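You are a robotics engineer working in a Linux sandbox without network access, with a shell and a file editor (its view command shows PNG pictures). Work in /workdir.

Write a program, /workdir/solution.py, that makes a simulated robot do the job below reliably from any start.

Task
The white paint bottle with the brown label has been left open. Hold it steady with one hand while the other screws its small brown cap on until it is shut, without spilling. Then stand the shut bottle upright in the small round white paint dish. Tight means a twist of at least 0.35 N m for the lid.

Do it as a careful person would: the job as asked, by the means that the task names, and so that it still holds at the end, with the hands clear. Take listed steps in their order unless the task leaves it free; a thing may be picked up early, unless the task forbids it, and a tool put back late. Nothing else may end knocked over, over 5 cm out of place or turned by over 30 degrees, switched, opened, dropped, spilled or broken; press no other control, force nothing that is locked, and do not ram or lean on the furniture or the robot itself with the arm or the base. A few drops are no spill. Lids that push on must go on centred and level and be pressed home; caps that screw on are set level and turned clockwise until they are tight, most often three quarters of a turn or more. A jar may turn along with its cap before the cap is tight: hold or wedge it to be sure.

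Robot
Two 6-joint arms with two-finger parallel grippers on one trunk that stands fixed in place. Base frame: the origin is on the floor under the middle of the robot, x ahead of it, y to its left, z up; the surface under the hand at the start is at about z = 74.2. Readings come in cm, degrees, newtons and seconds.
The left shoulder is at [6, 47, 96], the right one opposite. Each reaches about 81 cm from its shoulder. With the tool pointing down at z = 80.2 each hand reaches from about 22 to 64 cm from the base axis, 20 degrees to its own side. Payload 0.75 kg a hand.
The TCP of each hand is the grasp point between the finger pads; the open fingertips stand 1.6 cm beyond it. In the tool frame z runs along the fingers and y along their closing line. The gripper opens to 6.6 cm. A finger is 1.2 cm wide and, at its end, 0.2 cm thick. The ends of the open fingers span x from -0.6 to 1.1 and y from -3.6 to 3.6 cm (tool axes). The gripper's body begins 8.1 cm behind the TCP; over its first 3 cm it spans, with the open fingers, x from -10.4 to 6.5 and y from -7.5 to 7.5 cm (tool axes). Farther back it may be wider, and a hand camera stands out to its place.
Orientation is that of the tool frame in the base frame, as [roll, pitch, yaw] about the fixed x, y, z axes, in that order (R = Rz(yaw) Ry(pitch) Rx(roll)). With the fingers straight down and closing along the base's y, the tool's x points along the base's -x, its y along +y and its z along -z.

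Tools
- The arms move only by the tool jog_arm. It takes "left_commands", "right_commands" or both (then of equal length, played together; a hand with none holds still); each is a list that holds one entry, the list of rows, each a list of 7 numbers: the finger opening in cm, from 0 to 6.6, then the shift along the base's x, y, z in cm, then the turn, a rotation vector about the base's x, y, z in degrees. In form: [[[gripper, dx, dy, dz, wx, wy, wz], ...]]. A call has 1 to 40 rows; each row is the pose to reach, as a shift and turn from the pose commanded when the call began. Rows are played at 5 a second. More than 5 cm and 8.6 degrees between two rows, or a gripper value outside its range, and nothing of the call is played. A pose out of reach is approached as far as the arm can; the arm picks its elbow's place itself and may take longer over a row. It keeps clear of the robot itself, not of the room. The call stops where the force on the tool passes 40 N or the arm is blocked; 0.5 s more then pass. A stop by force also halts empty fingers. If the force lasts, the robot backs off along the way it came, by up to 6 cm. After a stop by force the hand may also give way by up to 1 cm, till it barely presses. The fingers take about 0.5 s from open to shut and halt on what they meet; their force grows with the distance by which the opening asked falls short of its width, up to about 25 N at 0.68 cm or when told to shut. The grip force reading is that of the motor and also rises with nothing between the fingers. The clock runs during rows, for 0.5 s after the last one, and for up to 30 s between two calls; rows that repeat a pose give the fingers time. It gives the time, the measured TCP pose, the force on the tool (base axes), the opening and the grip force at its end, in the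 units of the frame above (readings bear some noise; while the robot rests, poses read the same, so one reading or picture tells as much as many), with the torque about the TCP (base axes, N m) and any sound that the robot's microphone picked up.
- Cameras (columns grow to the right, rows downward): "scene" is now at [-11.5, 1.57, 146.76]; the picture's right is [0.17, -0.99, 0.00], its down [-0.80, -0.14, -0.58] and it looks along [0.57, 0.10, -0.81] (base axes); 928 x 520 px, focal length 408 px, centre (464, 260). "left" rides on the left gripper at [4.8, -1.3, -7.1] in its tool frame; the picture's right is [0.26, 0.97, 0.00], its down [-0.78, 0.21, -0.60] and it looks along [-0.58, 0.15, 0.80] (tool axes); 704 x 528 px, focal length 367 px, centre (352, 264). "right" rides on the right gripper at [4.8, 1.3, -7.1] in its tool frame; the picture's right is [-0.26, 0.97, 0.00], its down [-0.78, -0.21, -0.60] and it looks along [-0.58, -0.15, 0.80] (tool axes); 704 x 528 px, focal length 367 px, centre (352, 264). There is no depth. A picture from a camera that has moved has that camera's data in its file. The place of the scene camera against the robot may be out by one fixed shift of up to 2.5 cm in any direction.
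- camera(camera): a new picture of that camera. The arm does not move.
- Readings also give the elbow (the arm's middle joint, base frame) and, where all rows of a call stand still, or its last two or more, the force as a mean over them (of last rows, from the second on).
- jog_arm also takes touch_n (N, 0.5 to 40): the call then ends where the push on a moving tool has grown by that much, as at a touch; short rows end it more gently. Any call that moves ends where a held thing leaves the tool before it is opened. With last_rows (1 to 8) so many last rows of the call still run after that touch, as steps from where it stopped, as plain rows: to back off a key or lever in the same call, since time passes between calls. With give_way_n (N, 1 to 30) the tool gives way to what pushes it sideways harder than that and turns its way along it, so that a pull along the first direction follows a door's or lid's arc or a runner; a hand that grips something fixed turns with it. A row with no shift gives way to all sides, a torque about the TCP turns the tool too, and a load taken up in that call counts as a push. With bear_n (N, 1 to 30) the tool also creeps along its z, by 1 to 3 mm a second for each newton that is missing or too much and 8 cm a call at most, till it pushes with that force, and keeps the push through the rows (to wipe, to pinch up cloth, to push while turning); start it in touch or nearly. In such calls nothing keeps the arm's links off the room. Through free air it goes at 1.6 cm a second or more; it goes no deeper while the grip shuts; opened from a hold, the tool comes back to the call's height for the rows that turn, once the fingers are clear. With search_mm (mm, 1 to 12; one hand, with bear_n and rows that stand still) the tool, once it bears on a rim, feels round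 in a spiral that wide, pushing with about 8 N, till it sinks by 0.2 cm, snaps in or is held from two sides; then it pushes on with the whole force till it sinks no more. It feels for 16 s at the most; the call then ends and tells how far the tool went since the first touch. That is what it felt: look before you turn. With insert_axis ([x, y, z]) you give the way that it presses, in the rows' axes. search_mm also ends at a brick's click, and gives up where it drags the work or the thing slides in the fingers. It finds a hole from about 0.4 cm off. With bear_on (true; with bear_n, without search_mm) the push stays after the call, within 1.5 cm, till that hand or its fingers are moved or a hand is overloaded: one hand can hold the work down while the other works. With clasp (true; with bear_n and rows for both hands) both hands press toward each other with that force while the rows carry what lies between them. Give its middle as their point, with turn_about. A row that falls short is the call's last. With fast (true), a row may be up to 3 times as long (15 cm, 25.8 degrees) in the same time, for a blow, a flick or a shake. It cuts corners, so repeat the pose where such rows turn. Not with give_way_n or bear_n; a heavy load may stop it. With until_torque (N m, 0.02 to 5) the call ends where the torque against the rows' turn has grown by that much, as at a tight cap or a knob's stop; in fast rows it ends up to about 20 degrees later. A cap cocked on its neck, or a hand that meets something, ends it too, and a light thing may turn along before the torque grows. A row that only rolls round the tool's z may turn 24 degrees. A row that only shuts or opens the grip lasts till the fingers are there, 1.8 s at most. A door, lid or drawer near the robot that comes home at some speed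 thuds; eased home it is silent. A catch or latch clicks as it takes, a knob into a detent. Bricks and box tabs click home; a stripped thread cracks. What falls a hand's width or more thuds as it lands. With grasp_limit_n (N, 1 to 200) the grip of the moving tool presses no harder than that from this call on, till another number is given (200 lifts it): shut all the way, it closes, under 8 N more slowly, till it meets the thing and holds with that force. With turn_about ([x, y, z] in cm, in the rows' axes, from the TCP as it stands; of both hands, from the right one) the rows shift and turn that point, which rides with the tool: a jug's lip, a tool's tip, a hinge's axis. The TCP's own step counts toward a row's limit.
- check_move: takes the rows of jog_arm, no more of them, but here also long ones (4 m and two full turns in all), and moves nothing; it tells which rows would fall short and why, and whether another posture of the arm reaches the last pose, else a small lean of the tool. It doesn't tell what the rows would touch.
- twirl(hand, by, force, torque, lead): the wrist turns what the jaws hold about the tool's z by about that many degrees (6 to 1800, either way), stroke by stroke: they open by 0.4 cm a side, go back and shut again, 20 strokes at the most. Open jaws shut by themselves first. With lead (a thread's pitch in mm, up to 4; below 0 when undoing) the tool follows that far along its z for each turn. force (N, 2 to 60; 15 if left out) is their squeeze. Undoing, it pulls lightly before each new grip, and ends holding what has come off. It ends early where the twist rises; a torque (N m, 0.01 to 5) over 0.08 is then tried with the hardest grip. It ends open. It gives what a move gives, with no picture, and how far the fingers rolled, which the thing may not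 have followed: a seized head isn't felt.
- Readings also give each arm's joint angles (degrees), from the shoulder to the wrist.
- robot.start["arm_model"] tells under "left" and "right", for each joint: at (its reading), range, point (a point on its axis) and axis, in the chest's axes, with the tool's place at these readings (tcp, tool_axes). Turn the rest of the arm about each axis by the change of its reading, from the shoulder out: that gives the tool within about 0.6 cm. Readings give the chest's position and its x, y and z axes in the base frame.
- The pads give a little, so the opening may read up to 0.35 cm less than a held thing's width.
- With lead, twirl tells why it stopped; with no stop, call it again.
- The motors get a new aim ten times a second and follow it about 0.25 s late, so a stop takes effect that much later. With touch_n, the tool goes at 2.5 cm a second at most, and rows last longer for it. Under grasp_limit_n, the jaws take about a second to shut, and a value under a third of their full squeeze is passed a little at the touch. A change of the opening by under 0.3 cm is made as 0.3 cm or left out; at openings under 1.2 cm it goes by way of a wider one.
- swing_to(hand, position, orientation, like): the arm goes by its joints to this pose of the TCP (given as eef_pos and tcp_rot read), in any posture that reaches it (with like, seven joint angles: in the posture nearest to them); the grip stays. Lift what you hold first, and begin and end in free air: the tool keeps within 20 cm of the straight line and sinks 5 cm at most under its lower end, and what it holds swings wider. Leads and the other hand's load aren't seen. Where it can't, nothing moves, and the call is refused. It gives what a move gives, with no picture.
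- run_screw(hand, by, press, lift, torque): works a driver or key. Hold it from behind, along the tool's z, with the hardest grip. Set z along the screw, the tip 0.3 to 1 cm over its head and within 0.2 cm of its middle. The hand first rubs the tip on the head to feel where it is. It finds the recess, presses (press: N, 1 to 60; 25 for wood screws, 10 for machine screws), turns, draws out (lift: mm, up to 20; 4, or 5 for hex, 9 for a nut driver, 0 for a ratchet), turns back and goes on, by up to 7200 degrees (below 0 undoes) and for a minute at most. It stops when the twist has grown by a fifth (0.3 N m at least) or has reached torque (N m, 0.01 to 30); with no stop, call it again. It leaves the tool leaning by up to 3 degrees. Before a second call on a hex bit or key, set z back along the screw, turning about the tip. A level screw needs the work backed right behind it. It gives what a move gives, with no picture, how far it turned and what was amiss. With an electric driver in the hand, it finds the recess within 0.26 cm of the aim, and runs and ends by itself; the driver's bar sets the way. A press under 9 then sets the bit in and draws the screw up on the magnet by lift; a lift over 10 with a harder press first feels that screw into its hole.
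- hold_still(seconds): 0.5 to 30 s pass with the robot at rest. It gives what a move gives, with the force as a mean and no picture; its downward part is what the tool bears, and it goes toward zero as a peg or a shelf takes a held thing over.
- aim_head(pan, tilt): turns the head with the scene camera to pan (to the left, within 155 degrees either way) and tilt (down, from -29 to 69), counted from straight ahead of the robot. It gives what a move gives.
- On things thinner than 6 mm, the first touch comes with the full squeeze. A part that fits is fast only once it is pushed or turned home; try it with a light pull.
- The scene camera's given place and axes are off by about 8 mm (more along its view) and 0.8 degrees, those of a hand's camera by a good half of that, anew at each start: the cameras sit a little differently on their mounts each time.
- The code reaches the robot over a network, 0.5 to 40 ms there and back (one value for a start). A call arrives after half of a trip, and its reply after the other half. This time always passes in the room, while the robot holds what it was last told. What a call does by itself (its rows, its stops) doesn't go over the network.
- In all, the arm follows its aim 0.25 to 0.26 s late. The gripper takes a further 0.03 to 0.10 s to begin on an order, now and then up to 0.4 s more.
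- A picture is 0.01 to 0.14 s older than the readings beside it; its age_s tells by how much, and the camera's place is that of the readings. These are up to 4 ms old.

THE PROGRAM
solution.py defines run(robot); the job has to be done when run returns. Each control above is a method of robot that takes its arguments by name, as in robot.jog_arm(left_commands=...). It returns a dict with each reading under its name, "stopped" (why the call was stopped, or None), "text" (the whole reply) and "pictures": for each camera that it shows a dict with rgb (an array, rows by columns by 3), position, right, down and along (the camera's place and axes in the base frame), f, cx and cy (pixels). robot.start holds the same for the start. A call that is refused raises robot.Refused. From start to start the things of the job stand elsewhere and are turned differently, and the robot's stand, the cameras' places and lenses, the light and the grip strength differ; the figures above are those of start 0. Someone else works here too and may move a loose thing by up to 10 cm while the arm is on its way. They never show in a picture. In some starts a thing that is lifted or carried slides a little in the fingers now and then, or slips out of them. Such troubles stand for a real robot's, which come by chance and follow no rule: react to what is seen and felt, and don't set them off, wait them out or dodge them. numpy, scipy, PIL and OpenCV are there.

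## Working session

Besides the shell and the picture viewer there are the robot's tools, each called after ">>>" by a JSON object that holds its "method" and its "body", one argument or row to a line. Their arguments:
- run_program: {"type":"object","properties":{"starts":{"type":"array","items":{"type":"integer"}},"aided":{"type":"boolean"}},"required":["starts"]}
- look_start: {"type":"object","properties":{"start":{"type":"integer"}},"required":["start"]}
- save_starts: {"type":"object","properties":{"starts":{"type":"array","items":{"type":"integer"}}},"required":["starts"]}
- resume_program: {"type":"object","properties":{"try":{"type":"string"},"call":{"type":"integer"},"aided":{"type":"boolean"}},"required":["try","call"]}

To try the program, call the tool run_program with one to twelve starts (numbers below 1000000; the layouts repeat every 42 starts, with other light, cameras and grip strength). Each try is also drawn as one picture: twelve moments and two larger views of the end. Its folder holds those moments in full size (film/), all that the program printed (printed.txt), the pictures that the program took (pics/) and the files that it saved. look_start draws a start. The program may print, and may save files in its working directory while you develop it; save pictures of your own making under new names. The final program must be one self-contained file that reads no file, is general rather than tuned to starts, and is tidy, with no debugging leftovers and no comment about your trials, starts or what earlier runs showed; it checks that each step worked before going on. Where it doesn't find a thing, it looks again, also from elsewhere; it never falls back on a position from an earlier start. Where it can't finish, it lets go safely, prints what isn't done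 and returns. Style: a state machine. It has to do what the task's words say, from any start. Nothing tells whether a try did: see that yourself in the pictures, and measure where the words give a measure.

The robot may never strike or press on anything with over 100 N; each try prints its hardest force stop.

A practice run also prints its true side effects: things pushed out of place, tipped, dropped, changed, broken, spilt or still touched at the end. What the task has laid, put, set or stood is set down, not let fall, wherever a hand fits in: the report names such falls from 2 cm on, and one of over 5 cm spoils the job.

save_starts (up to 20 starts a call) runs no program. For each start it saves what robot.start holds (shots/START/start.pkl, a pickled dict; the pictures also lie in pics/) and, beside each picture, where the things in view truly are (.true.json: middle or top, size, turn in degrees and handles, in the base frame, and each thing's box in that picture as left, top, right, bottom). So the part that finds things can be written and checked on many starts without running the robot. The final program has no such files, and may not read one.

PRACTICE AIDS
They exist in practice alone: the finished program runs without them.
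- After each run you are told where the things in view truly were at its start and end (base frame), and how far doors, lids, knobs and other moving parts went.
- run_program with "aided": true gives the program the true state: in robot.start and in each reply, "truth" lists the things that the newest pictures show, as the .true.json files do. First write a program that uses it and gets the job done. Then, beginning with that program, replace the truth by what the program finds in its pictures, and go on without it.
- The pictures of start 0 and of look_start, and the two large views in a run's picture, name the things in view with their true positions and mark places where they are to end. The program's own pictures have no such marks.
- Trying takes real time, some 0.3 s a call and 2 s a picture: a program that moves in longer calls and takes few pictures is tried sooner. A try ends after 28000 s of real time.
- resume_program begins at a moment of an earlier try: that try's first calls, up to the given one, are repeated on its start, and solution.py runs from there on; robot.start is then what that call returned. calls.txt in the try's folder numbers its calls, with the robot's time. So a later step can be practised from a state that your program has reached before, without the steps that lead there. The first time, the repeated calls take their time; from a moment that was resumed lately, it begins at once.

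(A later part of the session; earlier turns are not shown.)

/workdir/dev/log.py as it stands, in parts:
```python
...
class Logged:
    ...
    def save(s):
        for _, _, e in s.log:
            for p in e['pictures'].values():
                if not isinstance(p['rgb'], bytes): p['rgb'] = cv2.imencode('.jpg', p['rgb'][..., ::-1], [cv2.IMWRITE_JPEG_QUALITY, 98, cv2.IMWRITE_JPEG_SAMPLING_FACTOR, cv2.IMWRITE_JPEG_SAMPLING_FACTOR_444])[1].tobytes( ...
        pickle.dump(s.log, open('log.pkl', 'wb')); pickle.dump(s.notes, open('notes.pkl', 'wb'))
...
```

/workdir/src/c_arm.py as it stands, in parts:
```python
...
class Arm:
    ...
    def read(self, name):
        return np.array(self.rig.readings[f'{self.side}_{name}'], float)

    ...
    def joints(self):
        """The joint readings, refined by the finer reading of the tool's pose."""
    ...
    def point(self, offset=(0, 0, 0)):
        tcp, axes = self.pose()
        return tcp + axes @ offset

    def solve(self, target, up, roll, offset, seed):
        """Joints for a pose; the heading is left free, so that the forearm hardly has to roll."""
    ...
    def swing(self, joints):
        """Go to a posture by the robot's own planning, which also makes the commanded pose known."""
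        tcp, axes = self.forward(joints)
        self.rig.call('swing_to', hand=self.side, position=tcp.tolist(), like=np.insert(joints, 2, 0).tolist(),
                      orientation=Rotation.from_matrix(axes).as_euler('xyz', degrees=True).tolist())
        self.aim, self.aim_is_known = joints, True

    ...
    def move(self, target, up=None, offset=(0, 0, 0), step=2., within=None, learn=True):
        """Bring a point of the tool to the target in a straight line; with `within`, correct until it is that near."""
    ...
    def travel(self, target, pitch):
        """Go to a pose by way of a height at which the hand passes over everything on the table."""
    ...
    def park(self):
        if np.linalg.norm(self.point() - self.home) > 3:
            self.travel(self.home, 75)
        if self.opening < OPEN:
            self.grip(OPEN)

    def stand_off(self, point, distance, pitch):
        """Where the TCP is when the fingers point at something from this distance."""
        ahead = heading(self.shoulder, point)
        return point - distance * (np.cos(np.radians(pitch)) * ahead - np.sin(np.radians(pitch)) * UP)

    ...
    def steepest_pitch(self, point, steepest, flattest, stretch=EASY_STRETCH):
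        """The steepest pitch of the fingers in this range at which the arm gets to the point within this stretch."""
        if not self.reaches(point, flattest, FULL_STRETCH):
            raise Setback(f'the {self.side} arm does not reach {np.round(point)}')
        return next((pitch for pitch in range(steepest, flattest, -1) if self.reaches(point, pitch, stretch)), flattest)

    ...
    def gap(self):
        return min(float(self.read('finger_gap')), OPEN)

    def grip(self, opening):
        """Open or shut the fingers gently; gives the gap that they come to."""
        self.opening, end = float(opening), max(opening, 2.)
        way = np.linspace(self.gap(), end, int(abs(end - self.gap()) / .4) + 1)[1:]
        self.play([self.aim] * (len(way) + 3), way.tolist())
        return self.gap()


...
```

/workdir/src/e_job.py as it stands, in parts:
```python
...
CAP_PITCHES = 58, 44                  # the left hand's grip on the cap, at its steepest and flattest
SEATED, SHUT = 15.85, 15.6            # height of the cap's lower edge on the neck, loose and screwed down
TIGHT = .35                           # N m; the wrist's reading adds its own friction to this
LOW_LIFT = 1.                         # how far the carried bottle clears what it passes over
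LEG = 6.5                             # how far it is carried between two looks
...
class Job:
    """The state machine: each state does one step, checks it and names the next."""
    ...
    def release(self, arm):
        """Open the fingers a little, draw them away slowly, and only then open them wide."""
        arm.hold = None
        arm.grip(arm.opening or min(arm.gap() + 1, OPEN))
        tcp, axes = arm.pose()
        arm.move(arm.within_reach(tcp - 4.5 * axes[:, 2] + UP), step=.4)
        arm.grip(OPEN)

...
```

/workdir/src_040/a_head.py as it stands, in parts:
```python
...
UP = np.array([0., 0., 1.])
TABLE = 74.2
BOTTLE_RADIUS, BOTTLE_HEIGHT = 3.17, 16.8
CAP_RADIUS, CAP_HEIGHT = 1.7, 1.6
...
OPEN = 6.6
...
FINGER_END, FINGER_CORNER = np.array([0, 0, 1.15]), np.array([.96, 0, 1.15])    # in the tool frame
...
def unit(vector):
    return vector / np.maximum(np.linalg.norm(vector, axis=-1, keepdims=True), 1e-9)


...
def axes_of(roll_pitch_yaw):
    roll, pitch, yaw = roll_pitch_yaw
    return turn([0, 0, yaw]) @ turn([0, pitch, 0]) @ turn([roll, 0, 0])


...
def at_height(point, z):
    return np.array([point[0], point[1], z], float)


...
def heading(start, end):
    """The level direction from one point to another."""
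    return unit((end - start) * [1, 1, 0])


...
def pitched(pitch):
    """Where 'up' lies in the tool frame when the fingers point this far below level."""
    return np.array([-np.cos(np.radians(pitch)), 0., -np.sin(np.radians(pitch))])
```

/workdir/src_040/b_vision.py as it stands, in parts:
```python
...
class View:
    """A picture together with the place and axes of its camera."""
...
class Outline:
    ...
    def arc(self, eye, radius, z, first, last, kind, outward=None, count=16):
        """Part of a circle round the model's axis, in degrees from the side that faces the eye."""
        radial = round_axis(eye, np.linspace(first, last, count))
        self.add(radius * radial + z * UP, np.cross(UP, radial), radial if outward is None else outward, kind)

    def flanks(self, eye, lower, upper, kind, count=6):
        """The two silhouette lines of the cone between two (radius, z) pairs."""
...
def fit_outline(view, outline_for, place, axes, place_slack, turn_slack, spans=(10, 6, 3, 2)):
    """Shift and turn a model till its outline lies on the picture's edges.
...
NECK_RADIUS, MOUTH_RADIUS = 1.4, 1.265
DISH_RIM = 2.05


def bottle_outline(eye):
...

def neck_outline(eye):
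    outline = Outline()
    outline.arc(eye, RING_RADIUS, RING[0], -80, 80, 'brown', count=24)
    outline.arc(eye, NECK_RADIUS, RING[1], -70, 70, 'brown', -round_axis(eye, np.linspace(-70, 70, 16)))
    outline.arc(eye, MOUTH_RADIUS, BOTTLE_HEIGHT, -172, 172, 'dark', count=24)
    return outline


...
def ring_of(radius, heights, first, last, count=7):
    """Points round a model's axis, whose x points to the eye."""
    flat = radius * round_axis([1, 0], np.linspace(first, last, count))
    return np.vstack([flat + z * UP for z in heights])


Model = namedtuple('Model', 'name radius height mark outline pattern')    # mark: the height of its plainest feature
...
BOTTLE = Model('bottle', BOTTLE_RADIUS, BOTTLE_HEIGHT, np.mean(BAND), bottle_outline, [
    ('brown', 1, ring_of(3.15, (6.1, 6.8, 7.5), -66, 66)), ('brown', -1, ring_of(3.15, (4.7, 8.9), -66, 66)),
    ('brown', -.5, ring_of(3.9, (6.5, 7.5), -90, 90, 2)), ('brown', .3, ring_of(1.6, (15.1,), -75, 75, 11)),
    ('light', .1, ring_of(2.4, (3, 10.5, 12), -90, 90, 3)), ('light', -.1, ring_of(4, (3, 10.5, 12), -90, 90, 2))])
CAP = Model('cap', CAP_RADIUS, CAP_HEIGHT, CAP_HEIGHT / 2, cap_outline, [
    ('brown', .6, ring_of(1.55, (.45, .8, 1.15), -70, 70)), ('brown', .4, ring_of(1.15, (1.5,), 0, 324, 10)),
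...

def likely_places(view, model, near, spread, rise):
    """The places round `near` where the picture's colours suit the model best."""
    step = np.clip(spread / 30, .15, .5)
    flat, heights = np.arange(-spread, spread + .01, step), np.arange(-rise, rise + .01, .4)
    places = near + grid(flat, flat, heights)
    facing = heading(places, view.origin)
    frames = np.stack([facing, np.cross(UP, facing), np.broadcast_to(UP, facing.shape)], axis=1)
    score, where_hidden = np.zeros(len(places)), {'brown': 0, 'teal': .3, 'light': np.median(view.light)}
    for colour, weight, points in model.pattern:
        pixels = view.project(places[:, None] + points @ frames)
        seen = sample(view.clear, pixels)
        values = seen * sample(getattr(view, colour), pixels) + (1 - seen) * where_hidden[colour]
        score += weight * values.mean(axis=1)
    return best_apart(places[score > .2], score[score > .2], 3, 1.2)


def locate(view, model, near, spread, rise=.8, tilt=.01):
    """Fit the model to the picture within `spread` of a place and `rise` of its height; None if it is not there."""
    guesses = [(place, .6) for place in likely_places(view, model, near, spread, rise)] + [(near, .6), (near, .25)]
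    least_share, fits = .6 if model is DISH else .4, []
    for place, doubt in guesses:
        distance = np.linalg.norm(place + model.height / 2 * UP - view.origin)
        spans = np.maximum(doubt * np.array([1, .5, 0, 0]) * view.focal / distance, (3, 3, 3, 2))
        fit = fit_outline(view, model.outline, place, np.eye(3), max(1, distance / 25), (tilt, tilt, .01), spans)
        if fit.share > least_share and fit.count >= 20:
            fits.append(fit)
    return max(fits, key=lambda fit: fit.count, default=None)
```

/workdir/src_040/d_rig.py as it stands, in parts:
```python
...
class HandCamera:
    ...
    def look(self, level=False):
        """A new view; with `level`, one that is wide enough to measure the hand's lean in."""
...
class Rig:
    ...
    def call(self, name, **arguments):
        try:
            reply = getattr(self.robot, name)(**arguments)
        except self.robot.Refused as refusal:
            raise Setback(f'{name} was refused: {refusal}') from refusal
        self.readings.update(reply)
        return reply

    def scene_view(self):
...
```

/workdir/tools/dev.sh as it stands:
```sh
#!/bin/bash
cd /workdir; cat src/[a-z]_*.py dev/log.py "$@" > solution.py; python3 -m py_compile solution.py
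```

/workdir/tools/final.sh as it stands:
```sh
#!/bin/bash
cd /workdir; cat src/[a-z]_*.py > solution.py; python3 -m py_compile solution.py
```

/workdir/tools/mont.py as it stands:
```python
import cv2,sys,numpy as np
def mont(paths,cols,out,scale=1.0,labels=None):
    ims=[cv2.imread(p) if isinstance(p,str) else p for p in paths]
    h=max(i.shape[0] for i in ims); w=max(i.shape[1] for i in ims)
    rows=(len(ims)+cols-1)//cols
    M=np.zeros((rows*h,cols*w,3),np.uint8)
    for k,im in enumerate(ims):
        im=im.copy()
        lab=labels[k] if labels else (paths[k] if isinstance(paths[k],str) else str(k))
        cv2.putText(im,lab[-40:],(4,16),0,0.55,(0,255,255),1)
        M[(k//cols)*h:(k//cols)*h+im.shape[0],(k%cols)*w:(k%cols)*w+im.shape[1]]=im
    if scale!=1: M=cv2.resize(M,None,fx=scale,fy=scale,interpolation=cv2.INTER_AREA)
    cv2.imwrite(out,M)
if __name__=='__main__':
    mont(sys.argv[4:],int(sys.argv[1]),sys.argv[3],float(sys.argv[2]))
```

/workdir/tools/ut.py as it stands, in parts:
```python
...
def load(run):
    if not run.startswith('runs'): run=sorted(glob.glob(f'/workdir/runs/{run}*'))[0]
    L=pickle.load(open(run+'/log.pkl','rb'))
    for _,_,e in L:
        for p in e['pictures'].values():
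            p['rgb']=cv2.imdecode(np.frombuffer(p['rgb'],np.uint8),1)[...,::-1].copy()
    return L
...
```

```bash
cd /workdir && cp keep/final_045.py solution.py && cat > tools/x3.py <<'E'
import pickle, sys, numpy as np
np.set_printoptions(precision=1, suppress=True, linewidth=220)
for d in sys.argv[1:]:
    log=pickle.load(open(f'runs/{d}/log.pkl','rb'))
    i0=next((i for i,(n,kw,e) in enumerate(log) if n=='jog_arm' and 'right_commands' in kw and sum(r[0]==6.35 for r in kw['right_commands'][0])>=2),None)
    print('==',d)
    for i in range(i0-2,min(i0+16,len(log))):
        n,kw,e=log[i]
        if n!='jog_arm' or 'right_commands' not in kw: continue
        rows=np.array(kw['right_commands'][0]); t={t['name']:t for t in e.get('truth') or []}
        b,dd=t.get('sepia wash bottle'),t.get('paint dish')
        print(i,len(rows),rows[-1],'tcp',np.array(e['right_eef_pos']),'rot',np.array(e['right_tcp_rot']),'gap',e['right_finger_gap'],'B',b and (b['centre'],b['tilt']),'D',dd and dd['centre'][:2],(e['stopped'] or '')[:50])
E
python tools/x3.py 051_start232 051_start210 051_start223 051_start249 051_start274 051_start230 051_start229
```

```text
== 051_start232
159 24 [ 0.   0.1  0.   2.2 -4.  -6.4 80.1] tcp [34.5 -8.6 88.4] rot [-177.     1.3  -46.6] gap 5.74 B ([35.2, -9.4, 85.6], 1) D [26.9, -15.8] 
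161 16 [ 0.  -3.8 -3.8  0.1 -0.2  0.1  0.9] tcp [ 31.1 -12.   90.3] rot [-174.9    1.5  -45.7] gap 3.04 B ([32.2, -12.8, 82.7], 3) D [24.5, -17.8] 
162 5 [4. 0. 0. 0. 0. 0. 0.] tcp [ 30.9 -12.1  90.1] rot [-175.4    1.7  -45.6] gap 4.05 B ([32.3, -12.7, 82.7], 2) D [24.5, -17.8] 
163 24 [ 4.  -0.1 -0.   6.2  1.  -0.5 -0.2] tcp [ 30.7 -12.3  94.8] rot [-176.5    1.7  -45.9] gap 4.05 B ([32.5, -12.2, 86.8], 9) D [24.5, -17.8] 
164 9 [6.6 0.  0.  0.  0.  0.  0. ] tcp [ 30.8 -12.3  94.8] rot [-176.3    1.5  -45.9] gap 6.6 B ([33.6, -11.2, 86.9], 10) D [24.5, -17.8] 
165 8 [ 6.6 -0.1 -0.2  5.1 -0.5  0.3  0.2] tcp [ 30.8 -12.3 100. ] rot [-176.8    1.5  -45.5] gap 6.6 B ([33.5, -11.3, 92.0], 8) D [24.5, -17.8] 
166 24 [  6.6  -2.9 -18.3   5.4  20.6   5.2 -97.3] tcp [ 27.7 -30.6 106.7] rot [ 178.9   19.  -145.2] gap 6.6 B ([37.1, -44.1, 3.1], 90) D [24.5, -17.8] 
== 051_start210
156 22 [ 0.   0.1  0.   4.5  0.4 -0.6 75.6] tcp [37.3 -4.5 88.1] rot [178.   -1.4 -50.4] gap 5.8 B ([37.1, -4.1, 86.0], 1) D [27.5, -11.2] 
158 16 [ 0.  -4.4 -3.3 -0.2 -0.   0.1  2. ] tcp [33.1 -7.5 90. ] rot [-179.7   -0.7  -48.7] gap 3.33 B ([33.7, -7.1, 82.8], 6) D [27.4, -11.3] 
159 5 [4.3 0.  0.  0.  0.  0.  0. ] tcp [33.  -7.5 90. ] rot [-179.9   -0.6  -48.7] gap 4.35 B ([33.9, -6.9, 82.7], 4) D [27.4, -11.3] 
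160 24 [ 4.3 -0.1 -0.2  6.4  1.  -0.6  0.1] tcp [33.  -7.7 95. ] rot [179.4  -0.7 -48.5] gap 4.34 B ([34.4, -6.4, 87.2], 10) D [27.4, -11.3] 
161 8 [6.6 0.  0.  0.  0.  0.  0. ] tcp [33.  -7.7 95. ] rot [179.3  -0.7 -48.5] gap 6.57 B ([35.4, -5.6, 87.2], 12) D [27.4, -11.3] 
162 7 [ 6.6 -0.1 -0.2  4.7 -0.4  0.4 -0.2] tcp [32.9 -7.7 99.8] rot [179.1  -0.8 -48.8] gap 6.57 B ([35.3, -5.7, 92.0], 11) D [27.4, -11.3] 
163 22 [  6.6  -5.1 -22.9   5.9  16.4  -0.8 -92.7] tcp [ 27.8 -30.9 107.2] rot [-179.4   14.1 -142.3] gap 6.57 B ([40.4, -45.1, 3.1], 90) D [27.4, -11.3] 
== 051_start223
155 17 [  0.    0.    0.1   4.4   0.2   3.6 -51.7] tcp [33.4 -0.3 88.4] rot [ 177.    -1.5 -174.8] gap 5.78 B ([33.4, -0.5, 86.0], 0) D [35.2, -11.3] 
157 17 [ 0.   0.8 -5.7 -0.2 -0.1 -0.  -4.5] tcp [34.2 -5.4 90.5] rot [ 174.4   -0.3 -179.1] gap 3.07 B ([34.1, -5.2, 82.7], 3) D [35.6, -14.2] 
158 5 [4.1 0.  0.  0.  0.  0.  0. ] tcp [34.2 -5.7 90.4] rot [ 175.2   -0.3 -179.1] gap 4.09 B ([33.9, -5.1, 82.7], 2) D [35.6, -14.2] 
159 24 [ 4.1 -0.3 -0.   6.5  1.  -0.5 -0.5] tcp [34.  -5.8 95.3] rot [ 175.7   -0.8 -179.7] gap 4.08 B ([33.8, -4.4, 87.1], 10) D [35.6, -14.2] 
160 9 [6.6 0.  0.  0.  0.  0.  0. ] tcp [34.1 -5.9 95.4] rot [ 175.7   -0.7 -179.7] gap 6.57 B ([33.8, -3.1, 87.2], 10) D [35.6, -14.2] 
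161 7 [ 6.6 -0.1 -0.1  4.7 -0.3  0.1  0.9] tcp [ 34.   -5.9 100. ] rot [ 176.1   -1.2 -178.9] gap 6.57 B ([33.6, -3.3, 91.8], 9) D [35.6, -14.2] 
162 17 [  6.6  -6.5 -24.4   5.2   3.  -17.6  28.3] tcp [ 27.5 -30.2 107. ] rot [ 176.    17.5 -149.8] gap 6.57 B ([17.6, -35.6, 4.8], 108) D [35.6, -14.2] 
== 051_start249
168 19 [ 0.  -0.  -0.1  2.1 -0.7 -2.7 63.3] tcp [35.8 -7.8 88. ] rot [179.3   0.4 -64.7] gap 6.0 B ([35.9, -7.7, 86.1], 0) D [26.4, -12.6] 
170 15 [ 0.  -4.5 -2.3 -0.2 -0.1  0.   2.7] tcp [31.8 -9.7 89.9] rot [-178.2    1.5  -61.7] gap 3.52 B ([32.7, -9.5, 82.8], 8) D [26.3, -12.7] 
171 5 [4.5 0.  0.  0.  0.  0.  0. ] tcp [31.7 -9.8 89.7] rot [-178.6    1.5  -61.9] gap 4.54 B ([32.9, -9.5, 82.8], 7) D [26.3, -12.7] 
172 24 [ 4.5 -0.  -0.   6.4  1.2 -0.7 -0.3] tcp [ 31.4 -10.   94.5] rot [-179.5    1.   -62.4] gap 4.53 B ([33.0, -9.3, 86.7], 7) D [26.3, -12.7] 
173 8 [6.6 0.  0.  0.  0.  0.  0. ] tcp [ 31.4 -10.   94.5] rot [-179.5    1.   -62.4] gap 6.6 B ([34.3, -8.8, 86.7], 10) D [26.3, -12.7] 
174 8 [ 6.6 -0.2 -0.2  5.2 -0.5  0.3  0.4] tcp [ 31.3 -10.1  99.8] rot [179.9   0.7 -61.9] gap 6.6 B ([34.1, -9.0, 91.9], 9) D [26.3, -12.7] 
== 051_start274
164 14 [ 0.  -3.9 -3.9 -0.5 -0.3  0.2  0.9] tcp [ 30.6 -12.4  88.2] rot [-177.4    1.3  -45.6] gap 5.93 B ([31.2, -13.2, 86.0], 1) D [26.9, -15.8] 
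166 15 [ 0.  -3.8 -3.7 -0.4 -0.1  0.1  1.3] tcp [ 26.8 -15.9  88.1] rot [-177.3    1.4  -43.9] gap 6.16 B ([27.6, -16.0, 84.3], 16) D [26.9, -15.8] 
168 24 [  0.   -0.    0.2   0.1   2.4   6.1 -80.4] tcp [ 26.7 -15.8  88.3] rot [ 179.     2.4 -124.6] gap 6.16 B ([27.6, -16.7, 84.5], 15) D [27.0, -15.9] 
171 15 [ 0.  -0.2 -0.1  5.6 -0.   0.1  0.3] tcp [ 26.6 -15.9  93.8] rot [ 179.2    2.4 -124.6] gap 6.16 B ([27.5, -16.8, 90.0], 15) D [27.0, -15.9] 
172 29 [ 0.  12.2 11.8  0.8  0.   0.1 -3.4] tcp [38.9 -3.9 94.2] rot [ 179.     2.3 -127.8] gap 6.16 B ([39.7, -4.8, 90.4], 15) D [27.0, -15.9] 
173 19 [ 0.   0.   0.1 -4.  -0.  -0.  -0.1] tcp [38.8 -4.  89.9] rot [ 179.     1.9 -127.8] gap 6.16 B ([39.6, -4.9, 86.1], 15) D [27.0, -15.9] 
174 4 [6.6 0.  0.  0.  0.  0.  0. ] tcp [38.9 -4.  90. ] rot [ 179.2    2.1 -127.8] gap 6.6 B ([40.3, -6.4, 82.8], 5) D [27.0, -15.9] 
175 24 [ 6.6 -0.1 -0.2  4.2 -1.3  0.9  0.2] tcp [39.  -4.  94.6] rot [ 179.     1.3 -127.7] gap 6.6 B ([41.2, -6.8, 86.6], 9) D [27.0, -15.9] 
176 3 [6.6 0.  0.  0.  0.  0.  0. ] tcp [38.9 -4.  94.6] rot [ 179.     1.2 -127.8] gap 6.6 B ([41.2, -6.8, 86.6], 9) D [27.0, -15.9] 
177 8 [ 6.6 -0.6 -0.8  5.4 -0.3  0.4  0.2] tcp [38.3 -4.7 99.2] rot [ 179.    -0.5 -127.5] gap 6.6 B ([40.5, -7.6, 91.2], 9) D [27.0, -15.9] 
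178 18 [  6.6 -10.5 -25.8   5.4  11.9 -12.  -17.8] tcp [ 27.7 -30.6 106.8] rot [ 178.8   18.9 -145.5] gap 6.6 B ([40.8, -45.2, 3.1], 90) D [27.0, -15.9] 
== 051_start230
165 15 [ 0.  -5.4 -2.3 -0.3 -0.2  0.   3.4] tcp [30.8 -8.8 88.5] rot [-180.     2.6  -65.1] gap 5.8 B ([31.2, -9.4, 86.1], 0) D [24.4, -11.8] 
167 16 [ 0.  -5.4 -2.3 -0.4 -0.1 -0.   4.3] tcp [ 25.4 -10.9  88.8] rot [-179.4    3.   -60.4] gap 6.08 B ([26.5, -11.2, 84.7], 17) D [24.4, -11.8] 
169 19 [  0.   -0.    0.1   0.4  -0.2   4.5 -59.6] tcp [ 25.4 -10.8  89.2] rot [ 177.7    1.7 -120.4] gap 6.08 B ([26.0, -11.7, 85.0], 15) D [24.4, -11.8] 
172 14 [ 0.  -0.1 -0.1  5.1 -0.1  0.2  0.4] tcp [ 25.3 -10.8  94. ] rot [ 177.9    1.3 -120.2] gap 6.08 B ([26.0, -11.7, 89.8], 16) D [24.4, -11.8] 
173 21 [ 0.  10.8  4.2  0.4  0.1  0.1 -7.9] tcp [36.  -6.5 94.4] rot [ 177.6    1.3 -127.9] gap 6.06 B ([36.5, -7.4, 90.2], 16) D [24.4, -11.8] 
174 19 [ 0.   0.   0.1 -4.1 -0.1  0.  -0.3] tcp [36.1 -6.5 90.2] rot [ 177.7    1.5 -128.3] gap 6.06 B ([36.5, -7.5, 86.1], 16) D [24.4, -11.8] 
175 4 [6.6 0.  0.  0.  0.  0.  0. ] tcp [36.1 -6.5 90.2] rot [ 177.8    1.5 -128.2] gap 6.6 B ([37.5, -8.7, 82.8], 6) D [24.4, -11.8] 
176 24 [ 6.6 -0.1 -0.2  4.5 -0.9  0.6  0.3] tcp [36.  -6.5 93.9] rot [ 177.9   -0.3 -128.3] gap 6.6 B ([38.0, -9.1, 85.8], 10) D [24.4, -11.8] 
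177 3 [6.6 0.  0.  0.  0.  0.  0. ] tcp [36.  -6.5 93.9] rot [ 177.9   -0.3 -128.3] gap 6.6 B ([37.9, -9.1, 85.8], 8) D [24.4, -11.8] 
178 8 [ 6.6 -0.1 -0.1  5.3 -1.   0.6  1.2] tcp [36.  -6.7 99.6] rot [ 177.9   -1.3 -126.6] gap 6.6 B ([37.9, -9.2, 91.5], 9) D [24.4, -11.8] 
179 18 [  6.6  -8.2 -23.9   5.6  12.  -11.9 -21.3] tcp [ 27.7 -30.6 106.8] rot [ 177.3   17.2 -148.4] gap 6.6 B ([21.5, -39.1, 3.1], 90) D [24.4, -11.8] 
== 051_start229
193 15 [ 0.   4.8 -3.5 -0.1 -0.1  0.1 -6.3] tcp [42.6 -7.2 88.8] rot [-179.6    0.3 -129. ] gap 6.0 B ([42.3, -7.2, 86.8], 1) D [46.8, -11.2] 
195 17 [ 0.   4.8 -3.6 -0.3 -0.3  0.3 -6.2] tcp [ 47.3 -10.7  88.4] rot [-179.7   -0.2 -135.3] gap 6.24 B ([46.1, -10.5, 84.3], 17) D [46.8, -11.2] 
197 4 [ 0.  -0.1  0.   0.3 -0.1  0.2 -1.7] tcp [ 47.4 -10.8  88.5] rot [-179.6   -0.6 -136.7] gap 6.2 B ([46.2, -10.6, 84.3], 16) D [46.8, -11.2] 
200 19 [ 0.  -0.1 -0.2  5.3  0.   0.  -0.1] tcp [ 47.4 -11.   93.6] rot [-179.8   -0.8 -137.2] gap 6.2 B ([46.2, -10.8, 89.5], 16) D [46.8, -11.2] 
201 5 [ 0.  -0.3  0.4  0.1  0.  -0.1  0.5] tcp [ 47.2 -10.5  93.5] rot [-179.6   -0.5 -136.6] gap 6.2 B ([46.0, -10.3, 89.4], 16) D [46.8, -11.2] 
202 4 [ 0.  -0.   0.   0.1 -0.  -0.2  1.8] tcp [ 47.1 -10.4  93.5] rot [-179.7   -0.5 -134.8] gap 6.2 B ([46.0, -10.2, 89.4], 16) D [46.8, -11.2] 
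206 10 [ 0.  -3.3  0.5  0.   0.1  0.1  1.1] tcp [43.6 -9.8 93.6] rot [-179.9   -0.4 -133.4] gap 6.2 B ([42.5, -9.7, 89.5], 17) D [46.8, -11.2] 
210 17 [ 0.   0.   0.2 -3.6 -0.  -0.   0.2] tcp [43.7 -9.7 90.3] rot [-179.7   -0.3 -133.2] gap 6.2 B ([42.5, -9.5, 86.3], 16) D [46.8, -11.2] 
```

```bash
cd /workdir && cp keep/src_045/* src/ && tools/final.sh && md5sum solution.py && grep -ln "start.pkl\|log.pkl" dev/*.py tools/mk.sh; cat tools/mk.sh; python - <<'E'
import pickle
log=pickle.load(open('runs/040_start232/log.pkl','rb'))
print(log[0][2].keys()); print(log[0][2]['arm_model']['right'])
E
sed -n 1,30p tools/ut.py
```

```text
fdf710b6411fa3a78b8d3a445966e140  solution.py
dev/lib0.py
dev/log.py
#!/bin/bash
cd /workdir; cat "$@" > solution.py; python3 -m py_compile solution.py
dict_keys(['stopped', 'text', 'clock', 'left_eef_pos', 'left_tcp_rot', 'left_force', 'left_torque', 'left_finger_gap', 'left_grip_force', 'left_joint angles', 'left_elbow', 'right_eef_pos', 'right_tcp_rot', 'right_force', 'right_torque', 'right_finger_gap', 'right_grip_force', 'right_joint angles', 'right_elbow', 'chest position', 'chest axes', 'head pan, tilt', 'arm_model', 'pictures'])
{'at': [41.23, 10.01, 0.0, 79.95, 0.0, 90.73, 41.02], 'range': [[-175.0, 175.0], [-104.0, 70.0], [0.0, 0.0], [2.0, 178.0], [-175.0, 175.0], [-105.0, 126.0], [-175.0, 175.0]], 'point': [[6.0, -47.0, -4.81], [6.0, -47.0, 0.0], [6.0, -47.0, 0.0], [14.33, -39.7, 28.51], [29.37, -26.52, 28.52], [36.9, -19.93, 28.53], [36.8, -20.01, 18.06]], 'axis': [[0.0, 0.0, 1.0], [-0.659, 0.7521, 0.0], [0.0, 0.0, 0.0], [-0.659, 0.7521, 0.0], [0.7521, 0.659, 0.0008], [-0.659, 0.7521, 0.0], [-0.0089, -0.0079, -0.9999]], 'slides': [False, False, False, False, False, False, False], 'tcp': [36.72, -20.09, 8.56], 'tool_axes': [[-1.0, -0.0027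, 0.0081], [-0.0028, 1.0, -0.0078], [-0.0081, -0.0079, -0.9999]]}
import pickle,cv2,numpy as np,sys,glob
from scipy.spatial.transform import Rotation as Rot
from scipy.optimize import least_squares
from mont import mont
np.set_printoptions(precision=2,suppress=True,linewidth=200)
def load(run):
    if not run.startswith('runs'): run=sorted(glob.glob(f'/workdir/runs/{run}*'))[0]
    L=pickle.load(open(run+'/log.pkl','rb'))
    for _,_,e in L:
        for p in e['pictures'].values():
            p['rgb']=cv2.imdecode(np.frombuffer(p['rgb'],np.uint8),1)[...,::-1].copy()
    return L
def pics(L):
    last=None
    for i,(n,kw,e) in enumerate(L):
        if 'left_eef_pos' in e: last=e
        for c,p in e['pictures'].items():
            yield i,c,p,last,e
def rotv(w): return Rot.from_rotvec(np.asarray(w,float),degrees=True).as_matrix()
def logR(R): return Rot.from_matrix(R).as_rotvec(degrees=True)
def from_rpy(a): return Rot.from_euler('xyz', a, degrees=True).as_matrix()
def camR(p):
    R=np.column_stack([p['right'],p['down'],p['along']]); u,_,v=np.linalg.svd(R); return u@v
def manhattan(p,yaw=45.,draw=False):
    g=cv2.cvtColor(p['rgb'],cv2.COLOR_RGB2GRAY)
    S=cv2.createLineSegmentDetector().detect(g)[0][:,0]
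    Ln=np.hypot(S[:,0]-S[:,2],S[:,1]-S[:,3]); S=S[Ln>22]; Ln=Ln[Ln>22]
    c=np.array([p['cx']-.5,p['cy']-.5])
    a=np.c_[(S[:,:2]-c)/p['f'],np.ones(len(S))]; b=np.c_[(S[:,2:]-c)/p['f'],np.ones(len(S))]
    n=np.cross(a,b); n/=np.linalg.norm(n,axis=1)[:,None]
```

>>> {"method": "save_starts", "body": {
  "starts": [316]
}}

```text
shots/316: start.pkl, pics/000_scene.true.json, pics/000_right.true.json, pics/000_left.true.json
```

```bash
cd /workdir && python - <<'E'
import pickle
s=pickle.load(open('shots/316/start.pkl','rb'))
open('dev/resume.py','w').write('''

# ---- practice only: go on from a moment of an earlier try
ARM_MODEL = %r
class Resumed:
    def __init__(s, robot):
        s.r, s.Refused = robot, robot.Refused
        robot.jog_arm(right_commands=[[[6.6, 0, 0, 0, 0, 0, 0]] * 4])
        start = dict(robot.jog_arm(right_commands=[[[6.6, 0, 0, z, 0, 0, 0] for z in (2, 4, 6, 8, 10, 12, 12)]]))
        start['pictures'] = {c: robot.camera(camera=c)['pictures'][c] for c in ('left', 'right', 'scene')}
        start['arm_model'] = ARM_MODEL
        s.start = start
    def __getattr__(s, name): return getattr(s.r, name)
''' % s['arm_model'])
E
cat > dev/hack.py <<'E'

def run(robot):
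    global LOG
    LOG = Logged(Resumed(robot))
    try:
        job = Job(LOG); job.cap_is_tight = job.cap_is_on = True
        right = job.right
        def tell(tag):
            t = LOG.truth; b = t['sepia wash bottle']
            print(tag, 'bottle', b['centre'], b['tilt'], 'lid', t['lid']['centre'], 'tip', right.point(FINGER_END).round(1), 'gap', right.gap())
        for arm in (job.right, job.left):
            arm.swing(arm.solve(arm.home, pitched(75), 0, np.zeros(3), arm.joints()))
        job.rig.call('aim_head', pan=0, tilt=52); job.rig.scene_view()
        cap = np.array([46.3, 2.45, 77.3]); along = heading(np.array([40.1, -3.1, 77.3]), cap)
        pitch = right.steepest_pitch(cap + 12 * UP, 90, 66); print('pitch', pitch)
        right.travel(right.stand_off(cap, 24, 60), 60); right.camera.look(level=True); tell('hover')
        right.move(right.stand_off(cap, 7, pitch), pitched(pitch), within=.3); right.camera.look(level=True); tell('near')
        right.move(cap - .5 * UP, pitched(pitch), offset=FINGER_END, step=.7, within=.15); right.camera.look(); tell('down')
        job.rig.call('jog_arm', right_commands=[[[6.6, 0, 0, 0, 0, 0, 0]]], grasp_limit_n=10)
        right.grip(0); right.grip(0); tell('shut'); right.camera.look(); job.left.camera.look()
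        tip = right.point(FINGER_END)
        for back, up in ((0, 5), (0, 10.7), (3, 12.3), (6.1, 13.3), (9.5, 13.4), (12.5, 13.2)):
            right.move(tip - back * along + up * UP, pitched(pitch), offset=FINGER_END, step=.7); tell(f'{back} {up}')
        right.camera.look(); job.rig.scene_view()
        right.grip(OPEN); tell('open')
        job.rig.call('jog_arm', right_commands=[[[6.6, 0, 0, 0, 0, 0, 0]]], grasp_limit_n=200)
        job.release(right); tell('released'); right.park(); tell('parked')
        job.run()
    finally:
        LOG.save()
E
tools/dev.sh dev/resume.py dev/hack.py && echo ok
```

```text
ok
```

>>> {"method": "resume_program", "body": {
  "try": "045_start316",
  "call": 262,
  "aided": true
}}

```text
start 316: the program ran to its end; ended at 652 s after 101 calls; force stops 0; side effects: none; picture: runs/053_start316/film.png
truly, at the start (base frame, cm): sepia wash bottle middle [45.4, 1.1, 82.6], turned 23.0 degrees; paint dish middle [26.9, -15.8, 75.4], turned 129.0 degrees; flatbed scanner scan button middle [44.0, -22.8, 83.5], slid to -0.0 (shut 0.0, open 0.2); lid middle [58.0, 12.8, 75.0], turned -45.0 degrees; scanner lid middle [71.4, -24.6, 85.0], turned to -0.0 degrees (shut 0.0, open 80.0)
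truly, at the end (base frame, cm): sepia wash bottle middle [26.9, -16.0, 83.0], turned 5.0 degrees; paint dish middle [26.9, -15.8, 75.4], turned 129.0 degrees; lid middle [26.9, -16.0, 91.0], turned 24.0 degrees; flatbed scanner scan button middle [44.0, -22.8, 83.5], slid to -0.0 (shut 0.0, open 0.2)
truly, parts that move: flatbed scanner scan button slides from 0 (shut) to 2 (open) mm: -0 at the start, -0 to -0 on the way, -0 at the end; scanner lid turns from 0 (shut) to 80 (open) degrees: -0 at the start, -0 to -0 on the way, -0 at the end
pitch 70
hover bottle [39.6, -1.9, 77.3] 90 lid [45.2, 3.7, 77.3] tip [39.  -6.4 96.6] gap 6.57
near bottle [39.6, -1.9, 77.3] 90 lid [45.2, 3.7, 77.3] tip [45.   0.7 82.8] gap 6.57
down bottle [40.0, -2.2, 77.3] 90 lid [46.0, 3.0, 77.3] tip [46.2  2.5 76.6] gap 6.57
shut bottle [40.3, -2.5, 77.2] 90 lid [46.9, 2.0, 77.2] tip [46.2  2.5 76.6] gap 3.52
0 5 bottle [40.5, -2.6, 79.1] 76 lid [46.7, 1.9, 81.0] tip [46.1  2.3 80.4] gap 3.48
0 10.7 bottle [42.0, -1.6, 81.9] 47 lid [46.7, 1.8, 87.4] tip [46.1  2.4 86.8] gap 3.42
3 12.3 bottle [41.1, -2.4, 82.6] 32 lid [44.5, 0.0, 89.4] tip [44.   0.7 88.9] gap 3.39
6.1 13.3 bottle [39.9, -3.7, 82.9] 19 lid [42.1, -2.3, 90.4] tip [41.7 -1.6 89.9] gap 3.37
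9.5 13.4 bottle [38.5, -4.8, 82.8] 7 lid [39.4, -4.6, 90.7] tip [39.  -3.8 90.3] gap 3.34
12.5 13.2 bottle [37.5, -5.7, 82.8] 6 lid [37.3, -6.6, 90.7] tip [36.9 -5.8 90.3] gap 3.31
open bottle [37.7, -4.7, 82.6] 0 lid [37.7, -4.7, 90.6] tip [36.8 -5.9 90.2] gap 6.6
released bottle [37.7, -4.7, 82.6] 0 lid [37.7, -4.7, 90.6] tip [35.9 -7.1 96. ] gap 6.6
parked bottle [37.7, -4.7, 82.6] 0 lid [37.7, -4.7, 90.6] tip [ 28.  -30.5 105.6] gap 6.6
```

```bash
cd /workdir && python - <<'E'
def edit(p, pairs):
    s=open(p).read()
    for a,b in pairs:
        assert s.count(a)==1,(a,s.count(a)); s=s.replace(a,b)
    open(p,'w').write(s)
edit('src/b_vision.py',[
("DISH_RIM = 2.05\n", "SEATED, SHUT = 15.85, 15.6    # height of the cap's lower edge on the neck, loose and screwed down\nDISH_RIM = 2.05\n"),
("def neck_outline(eye):", '''def shut_bottle_outline(eye):
    outline, top = bottle_outline(eye), SHUT + CAP_HEIGHT
    middle = 0 if eye[2] < top else 180
    outline.arc(eye, CAP_RADIUS - .05, top, middle - 70, middle + 70, 'brown', UP)
    outline.flanks(eye, (CAP_RADIUS, SHUT + .15), (CAP_RADIUS, top - .2), 'brown', 8)
    return outline


def neck_outline(eye):'''),
("CAP = Model('cap', CAP_RADIUS", """SHUT_BOTTLE = BOTTLE._replace(outline=shut_bottle_outline, pattern=BOTTLE.pattern + [
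    ('brown', .5, ring_of(1.55, (SHUT + .4, SHUT + 1.2), -70, 70))])
CAP = Model('cap', CAP_RADIUS"""),
("def likely_places(view, model, near, spread, rise):", "def likely_places(view, model, near, spread, rise, axis):"),
("""    facing = heading(places, view.origin)
    frames = np.stack([facing, np.cross(UP, facing), np.broadcast_to(UP, facing.shape)], axis=1)
""", """    sideways = unit(np.cross(axis, view.origin - places))
    frames = np.stack([np.cross(sideways, axis), sideways, np.broadcast_to(axis, sideways.shape)], axis=1)
"""),
("def locate(view, model, near, spread, rise=.8, tilt=.01):", "def locate(view, model, near, spread, rise=.8, tilt=.01, axes=np.eye(3)):"),
("""    guesses = [(place, .6) for place in likely_places(view, model, near, spread, rise)] + [(near, .6), (near, .25)]
""", """    axis = axes[:, 2]
    guesses = [(place, .6) for place in likely_places(view, model, near, spread, rise, axis)]
"""),
("""    for place, doubt in guesses:
        distance = np.linalg.norm(place + model.height / 2 * UP - view.origin)
""", """    for place, doubt in guesses + [(near, .6), (near, .25)]:
        distance = np.linalg.norm(place + model.height / 2 * axis - view.origin)
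"""),
("""        fit = fit_outline(view, model.outline, place, np.eye(3), max(1, distance / 25), (tilt, tilt, .01), spans)
""", """        turn_slack = np.maximum(tilt * (1 - axis ** 2), .01)
        fit = fit_outline(view, model.outline, place, axes, max(1, distance / 25), turn_slack, spans)
"""),
("""    return max(fits, key=lambda fit: fit.count, default=None)
""", '''    return max(fits, key=lambda fit: fit.count, default=None)


def locate_lying(view, near, spread):
    """Fit the shut bottle lying on its side, with its middle within `spread` of a place; None if it is not there."""
    fits = []
    for bearing in range(0, 360, 15):
        axes = axes_of([0, 90, bearing])
        foot = at_height(near, TABLE + BOTTLE_RADIUS) - BOTTLE_HEIGHT / 2 * axes[:, 2]
        fits.append(locate(view, SHUT_BOTTLE, foot, spread, 0, 8, axes))
    return max((fit for fit in fits if fit and fit.share > .6), key=lambda fit: fit.count, default=None)
'''),
])
edit('src/e_job.py',[("SEATED, SHUT = 15.85, 15.6            # height of the cap's lower edge on the neck, loose and screwed down\n","")])
E
cat src/[a-z]_*.py > /tmp/sol_new.py; cat > tools/x4.py <<'E'
import sys, pickle, time, glob, json; sys.path[:0]=['/tmp','tools']
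import numpy as np, cv2
from ut import load
import sol_new as S
from multiprocessing import Pool
np.set_printoptions(precision=1, suppress=True, linewidth=200)
def work(run):
    L=load(run); notes=pickle.load(open(run+'/notes.pkl','rb')); out=[]
    truth={}; T=[]
    for n,kw,e in L:
        for t in e.get('truth') or []: truth[t['name']]=t
        T.append(dict(truth))
    seen={}
    for n in notes:
        if n[0]=='locate' and n[2]=='bottle' and n[6]>=15: seen[n[1]]=n
    idx=sorted(seen)
    for i in idx[:2]+idx[-5:]:
        n=seen[i]; cam,p=next(iter(L[i][2]['pictures'].items()))
        v=S.View(p,n[3],n[4]); v.clear=np.unpackbits(n[11])[:v.clear.size].reshape(v.clear.shape).astype(np.float32)
        b=T[i]['sepia wash bottle']; t0=time.time()
        f=S.locate_lying(v,np.array([35,-8,74.2]),25 if cam=='scene' else 20)
        out.append(f"{run[5:]} {i} {cam} truth {b['centre']} tilt {b['tilt']} lid {T[i].get('lid',{}).get('centre')} upright-fit {n[9] and (round(n[9][2],2),n[9][3])} -> "+(f"mid {f.place+8.4*f.axes[:,2]} cap {f.place+16.4*f.axes[:,2]} share {f.share:.2f} n {f.count}" if f else 'None')+f' {time.time()-t0:.1f}s')
    return out
if __name__=='__main__':
    with Pool(4) as P:
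        for o in P.map(work,['runs/051_start%d'%s for s in (242,249,217,235,232)]+['runs/036_start211']*0): print('\n'.join(o))
E
nproc; timeout 560 python tools/x4.py
```

```text
2
051_start242 4 scene truth [40.3, 0.2, 82.6] tilt 0 lid [54.4, 9.2, 75.0] upright-fit (np.float64(0.72), 46) -> None 11.9s
051_start242 7 left truth [40.3, 0.2, 82.6] tilt 0 lid [54.4, 9.2, 75.0] upright-fit (np.float64(0.78), 50) -> None 10.7s
051_start242 289 scene truth [26.3, -17.1, 77.7] tilt 87 lid [22.8, -10.0, 78.1] upright-fit None -> mid [ 26.5 -17.6  76.8] cap [ 22.7 -10.6  77.5] share 0.83 n 80 9.0s
051_start242 291 left truth [26.3, -17.1, 77.7] tilt 87 lid [22.8, -10.0, 78.1] upright-fit None -> mid [17.9 -5.9 76.9] cap [ 23.  -12.1  76.9] share 0.74 n 29 9.9s
051_start242 294 left truth [26.3, -17.1, 77.7] tilt 87 lid [22.8, -10.0, 78.1] upright-fit None -> None 6.6s
051_start242 297 right truth [26.3, -17.1, 77.7] tilt 87 lid [22.8, -10.0, 78.1] upright-fit None -> None 5.6s
051_start242 300 left truth [26.3, -17.1, 77.7] tilt 87 lid [22.8, -10.0, 78.1] upright-fit None -> mid [ 26.2 -17.1  77.9] cap [ 22.7 -10.   78.5] share 0.73 n 66 8.6s
051_start249 4 scene truth [54.4, -3.2, 82.6] tilt 0 lid [54.4, 9.2, 75.0] upright-fit (np.float64(0.77), 49) -> None 11.7s
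051_start249 7 left truth [54.4, -3.2, 82.6] tilt 0 lid [54.4, 9.2, 75.0] upright-fit (np.float64(0.86), 55) -> mid [46.1 11.6 76.5] cap [53.8  9.5 75.7] share 0.94 n 32 8.6s
051_start249 307 scene truth [28.8, -21.2, 77.2] tilt 90 lid [22.0, -17.1, 77.2] upright-fit None -> mid [ 26.7 -21.   78.5] cap [ 19.8 -16.9  78.9] share 0.72 n 69 11.1s
051_start249 309 left truth [28.8, -21.2, 77.2] tilt 90 lid [22.0, -17.1, 77.2] upright-fit None -> mid [ 28.2 -21.1  77.1] cap [ 21.6 -16.6  77.6] share 0.79 n 55 9.9s
051_start249 312 left truth [28.8, -21.2, 77.2] tilt 90 lid [22.0, -17.1, 77.2] upright-fit None -> None 4.3s
051_start249 315 right truth [28.8, -21.2, 77.2] tilt 90 lid [22.0, -17.1, 77.2] upright-fit None -> None 6.4s
051_start249 318 left truth [28.8, -21.2, 77.2] tilt 90 lid [22.0, -17.1, 77.2] upright-fit None -> mid [ 28.5 -21.3  76.8] cap [ 21.8 -17.   77. ] share 0.70 n 67 9.9s
051_start217 4 scene truth [57.1, -0.5, 82.6] tilt 0 lid [54.4, 9.2, 75.0] upright-fit (np.float64(0.73), 47) -> None 10.7s
051_start217 7 left truth [57.1, -0.5, 82.6] tilt 0 lid [54.4, 9.2, 75.0] upright-fit (np.float64(0.67), 43) -> mid [46.7 12.  76.2] cap [54.4  9.9 75.3] share 0.91 n 29 7.5s
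051_start217 297 scene truth [25.2, -17.7, 79.6] tilt 75 lid [20.9, -24.0, 81.7] upright-fit None -> mid [ 23.7 -17.   80.4] cap [ 19.4 -23.5  82.3] share 0.81 n 78 11.5s
051_start217 299 left truth [25.2, -17.7, 79.6] tilt 75 lid [20.9, -24.0, 81.7] upright-fit None -> None 10.3s
051_start217 302 left truth [25.2, -17.7, 79.6] tilt 75 lid [20.9, -24.0, 81.7] upright-fit None -> None 6.0s
051_start217 305 right truth [25.2, -17.7, 79.6] tilt 75 lid [20.9, -24.0, 81.7] upright-fit None -> None 6.3s
051_start217 308 left truth [25.2, -17.7, 79.6] tilt 75 lid [20.9, -24.0, 81.7] upright-fit None -> None 10.0s
051_start235 4 scene truth [38.8, -17.9, 82.6] tilt 0 lid [50.9, 5.7, 75.0] upright-fit (np.float64(0.67), 43) -> None 11.6s
051_start235 7 left truth [38.8, -17.9, 82.6] tilt 0 lid [50.9, 5.7, 75.0] upright-fit (np.float64(0.86), 55) -> mid [42.2  4.6 76.6] cap [50.1  5.5 75.9] share 0.81 n 30 10.1s
051_start235 289 scene truth [23.1, -30.0, 81.0] tilt 62 lid [18.2, -35.0, 84.8] upright-fit None -> None 9.7s
051_start235 291 left truth [23.1, -30.0, 81.0] tilt 62 lid [18.2, -35.0, 84.8] upright-fit None -> None 8.3s
051_start235 294 left truth [23.1, -30.0, 81.0] tilt 62 lid [18.2, -35.0, 84.8] upright-fit None -> None 5.4s
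051_start235 297 right truth [23.1, -30.0, 81.0] tilt 62 lid [18.2, -35.0, 84.8] upright-fit None -> None 5.1s
051_start235 300 left truth [23.1, -30.0, 81.0] tilt 62 lid [18.2, -35.0, 84.8] upright-fit None -> None 8.1s
051_start232 4 scene truth [45.4, 1.1, 82.6] tilt 0 lid [58.0, 12.7, 75.0] upright-fit (np.float64(0.64), 41) -> None 6.2s
051_start232 7 left truth [45.4, 1.1, 82.6] tilt 0 lid [58.0, 12.7, 75.0] upright-fit (np.float64(0.83), 53) -> None 4.0s
051_start232 299 scene truth [37.1, -44.1, 3.1] tilt 90 lid [32.8, -12.2, 99.9] upright-fit None -> None 4.2s
051_start232 301 left truth [37.1, -44.1, 3.1] tilt 90 lid [32.8, -12.2, 99.9] upright-fit None -> None 3.9s
051_start232 304 left truth [37.1, -44.1, 3.1] tilt 90 lid [32.8, -12.2, 99.9] upright-fit None -> None 2.9s
051_start232 307 right truth [37.1, -44.1, 3.1] tilt 90 lid [32.8, -12.2, 99.9] upright-fit None -> None 2.4s
051_start232 310 left truth [37.1, -44.1, 3.1] tilt 90 lid [32.8, -12.2, 99.9] upright-fit None -> None 3.4s
```

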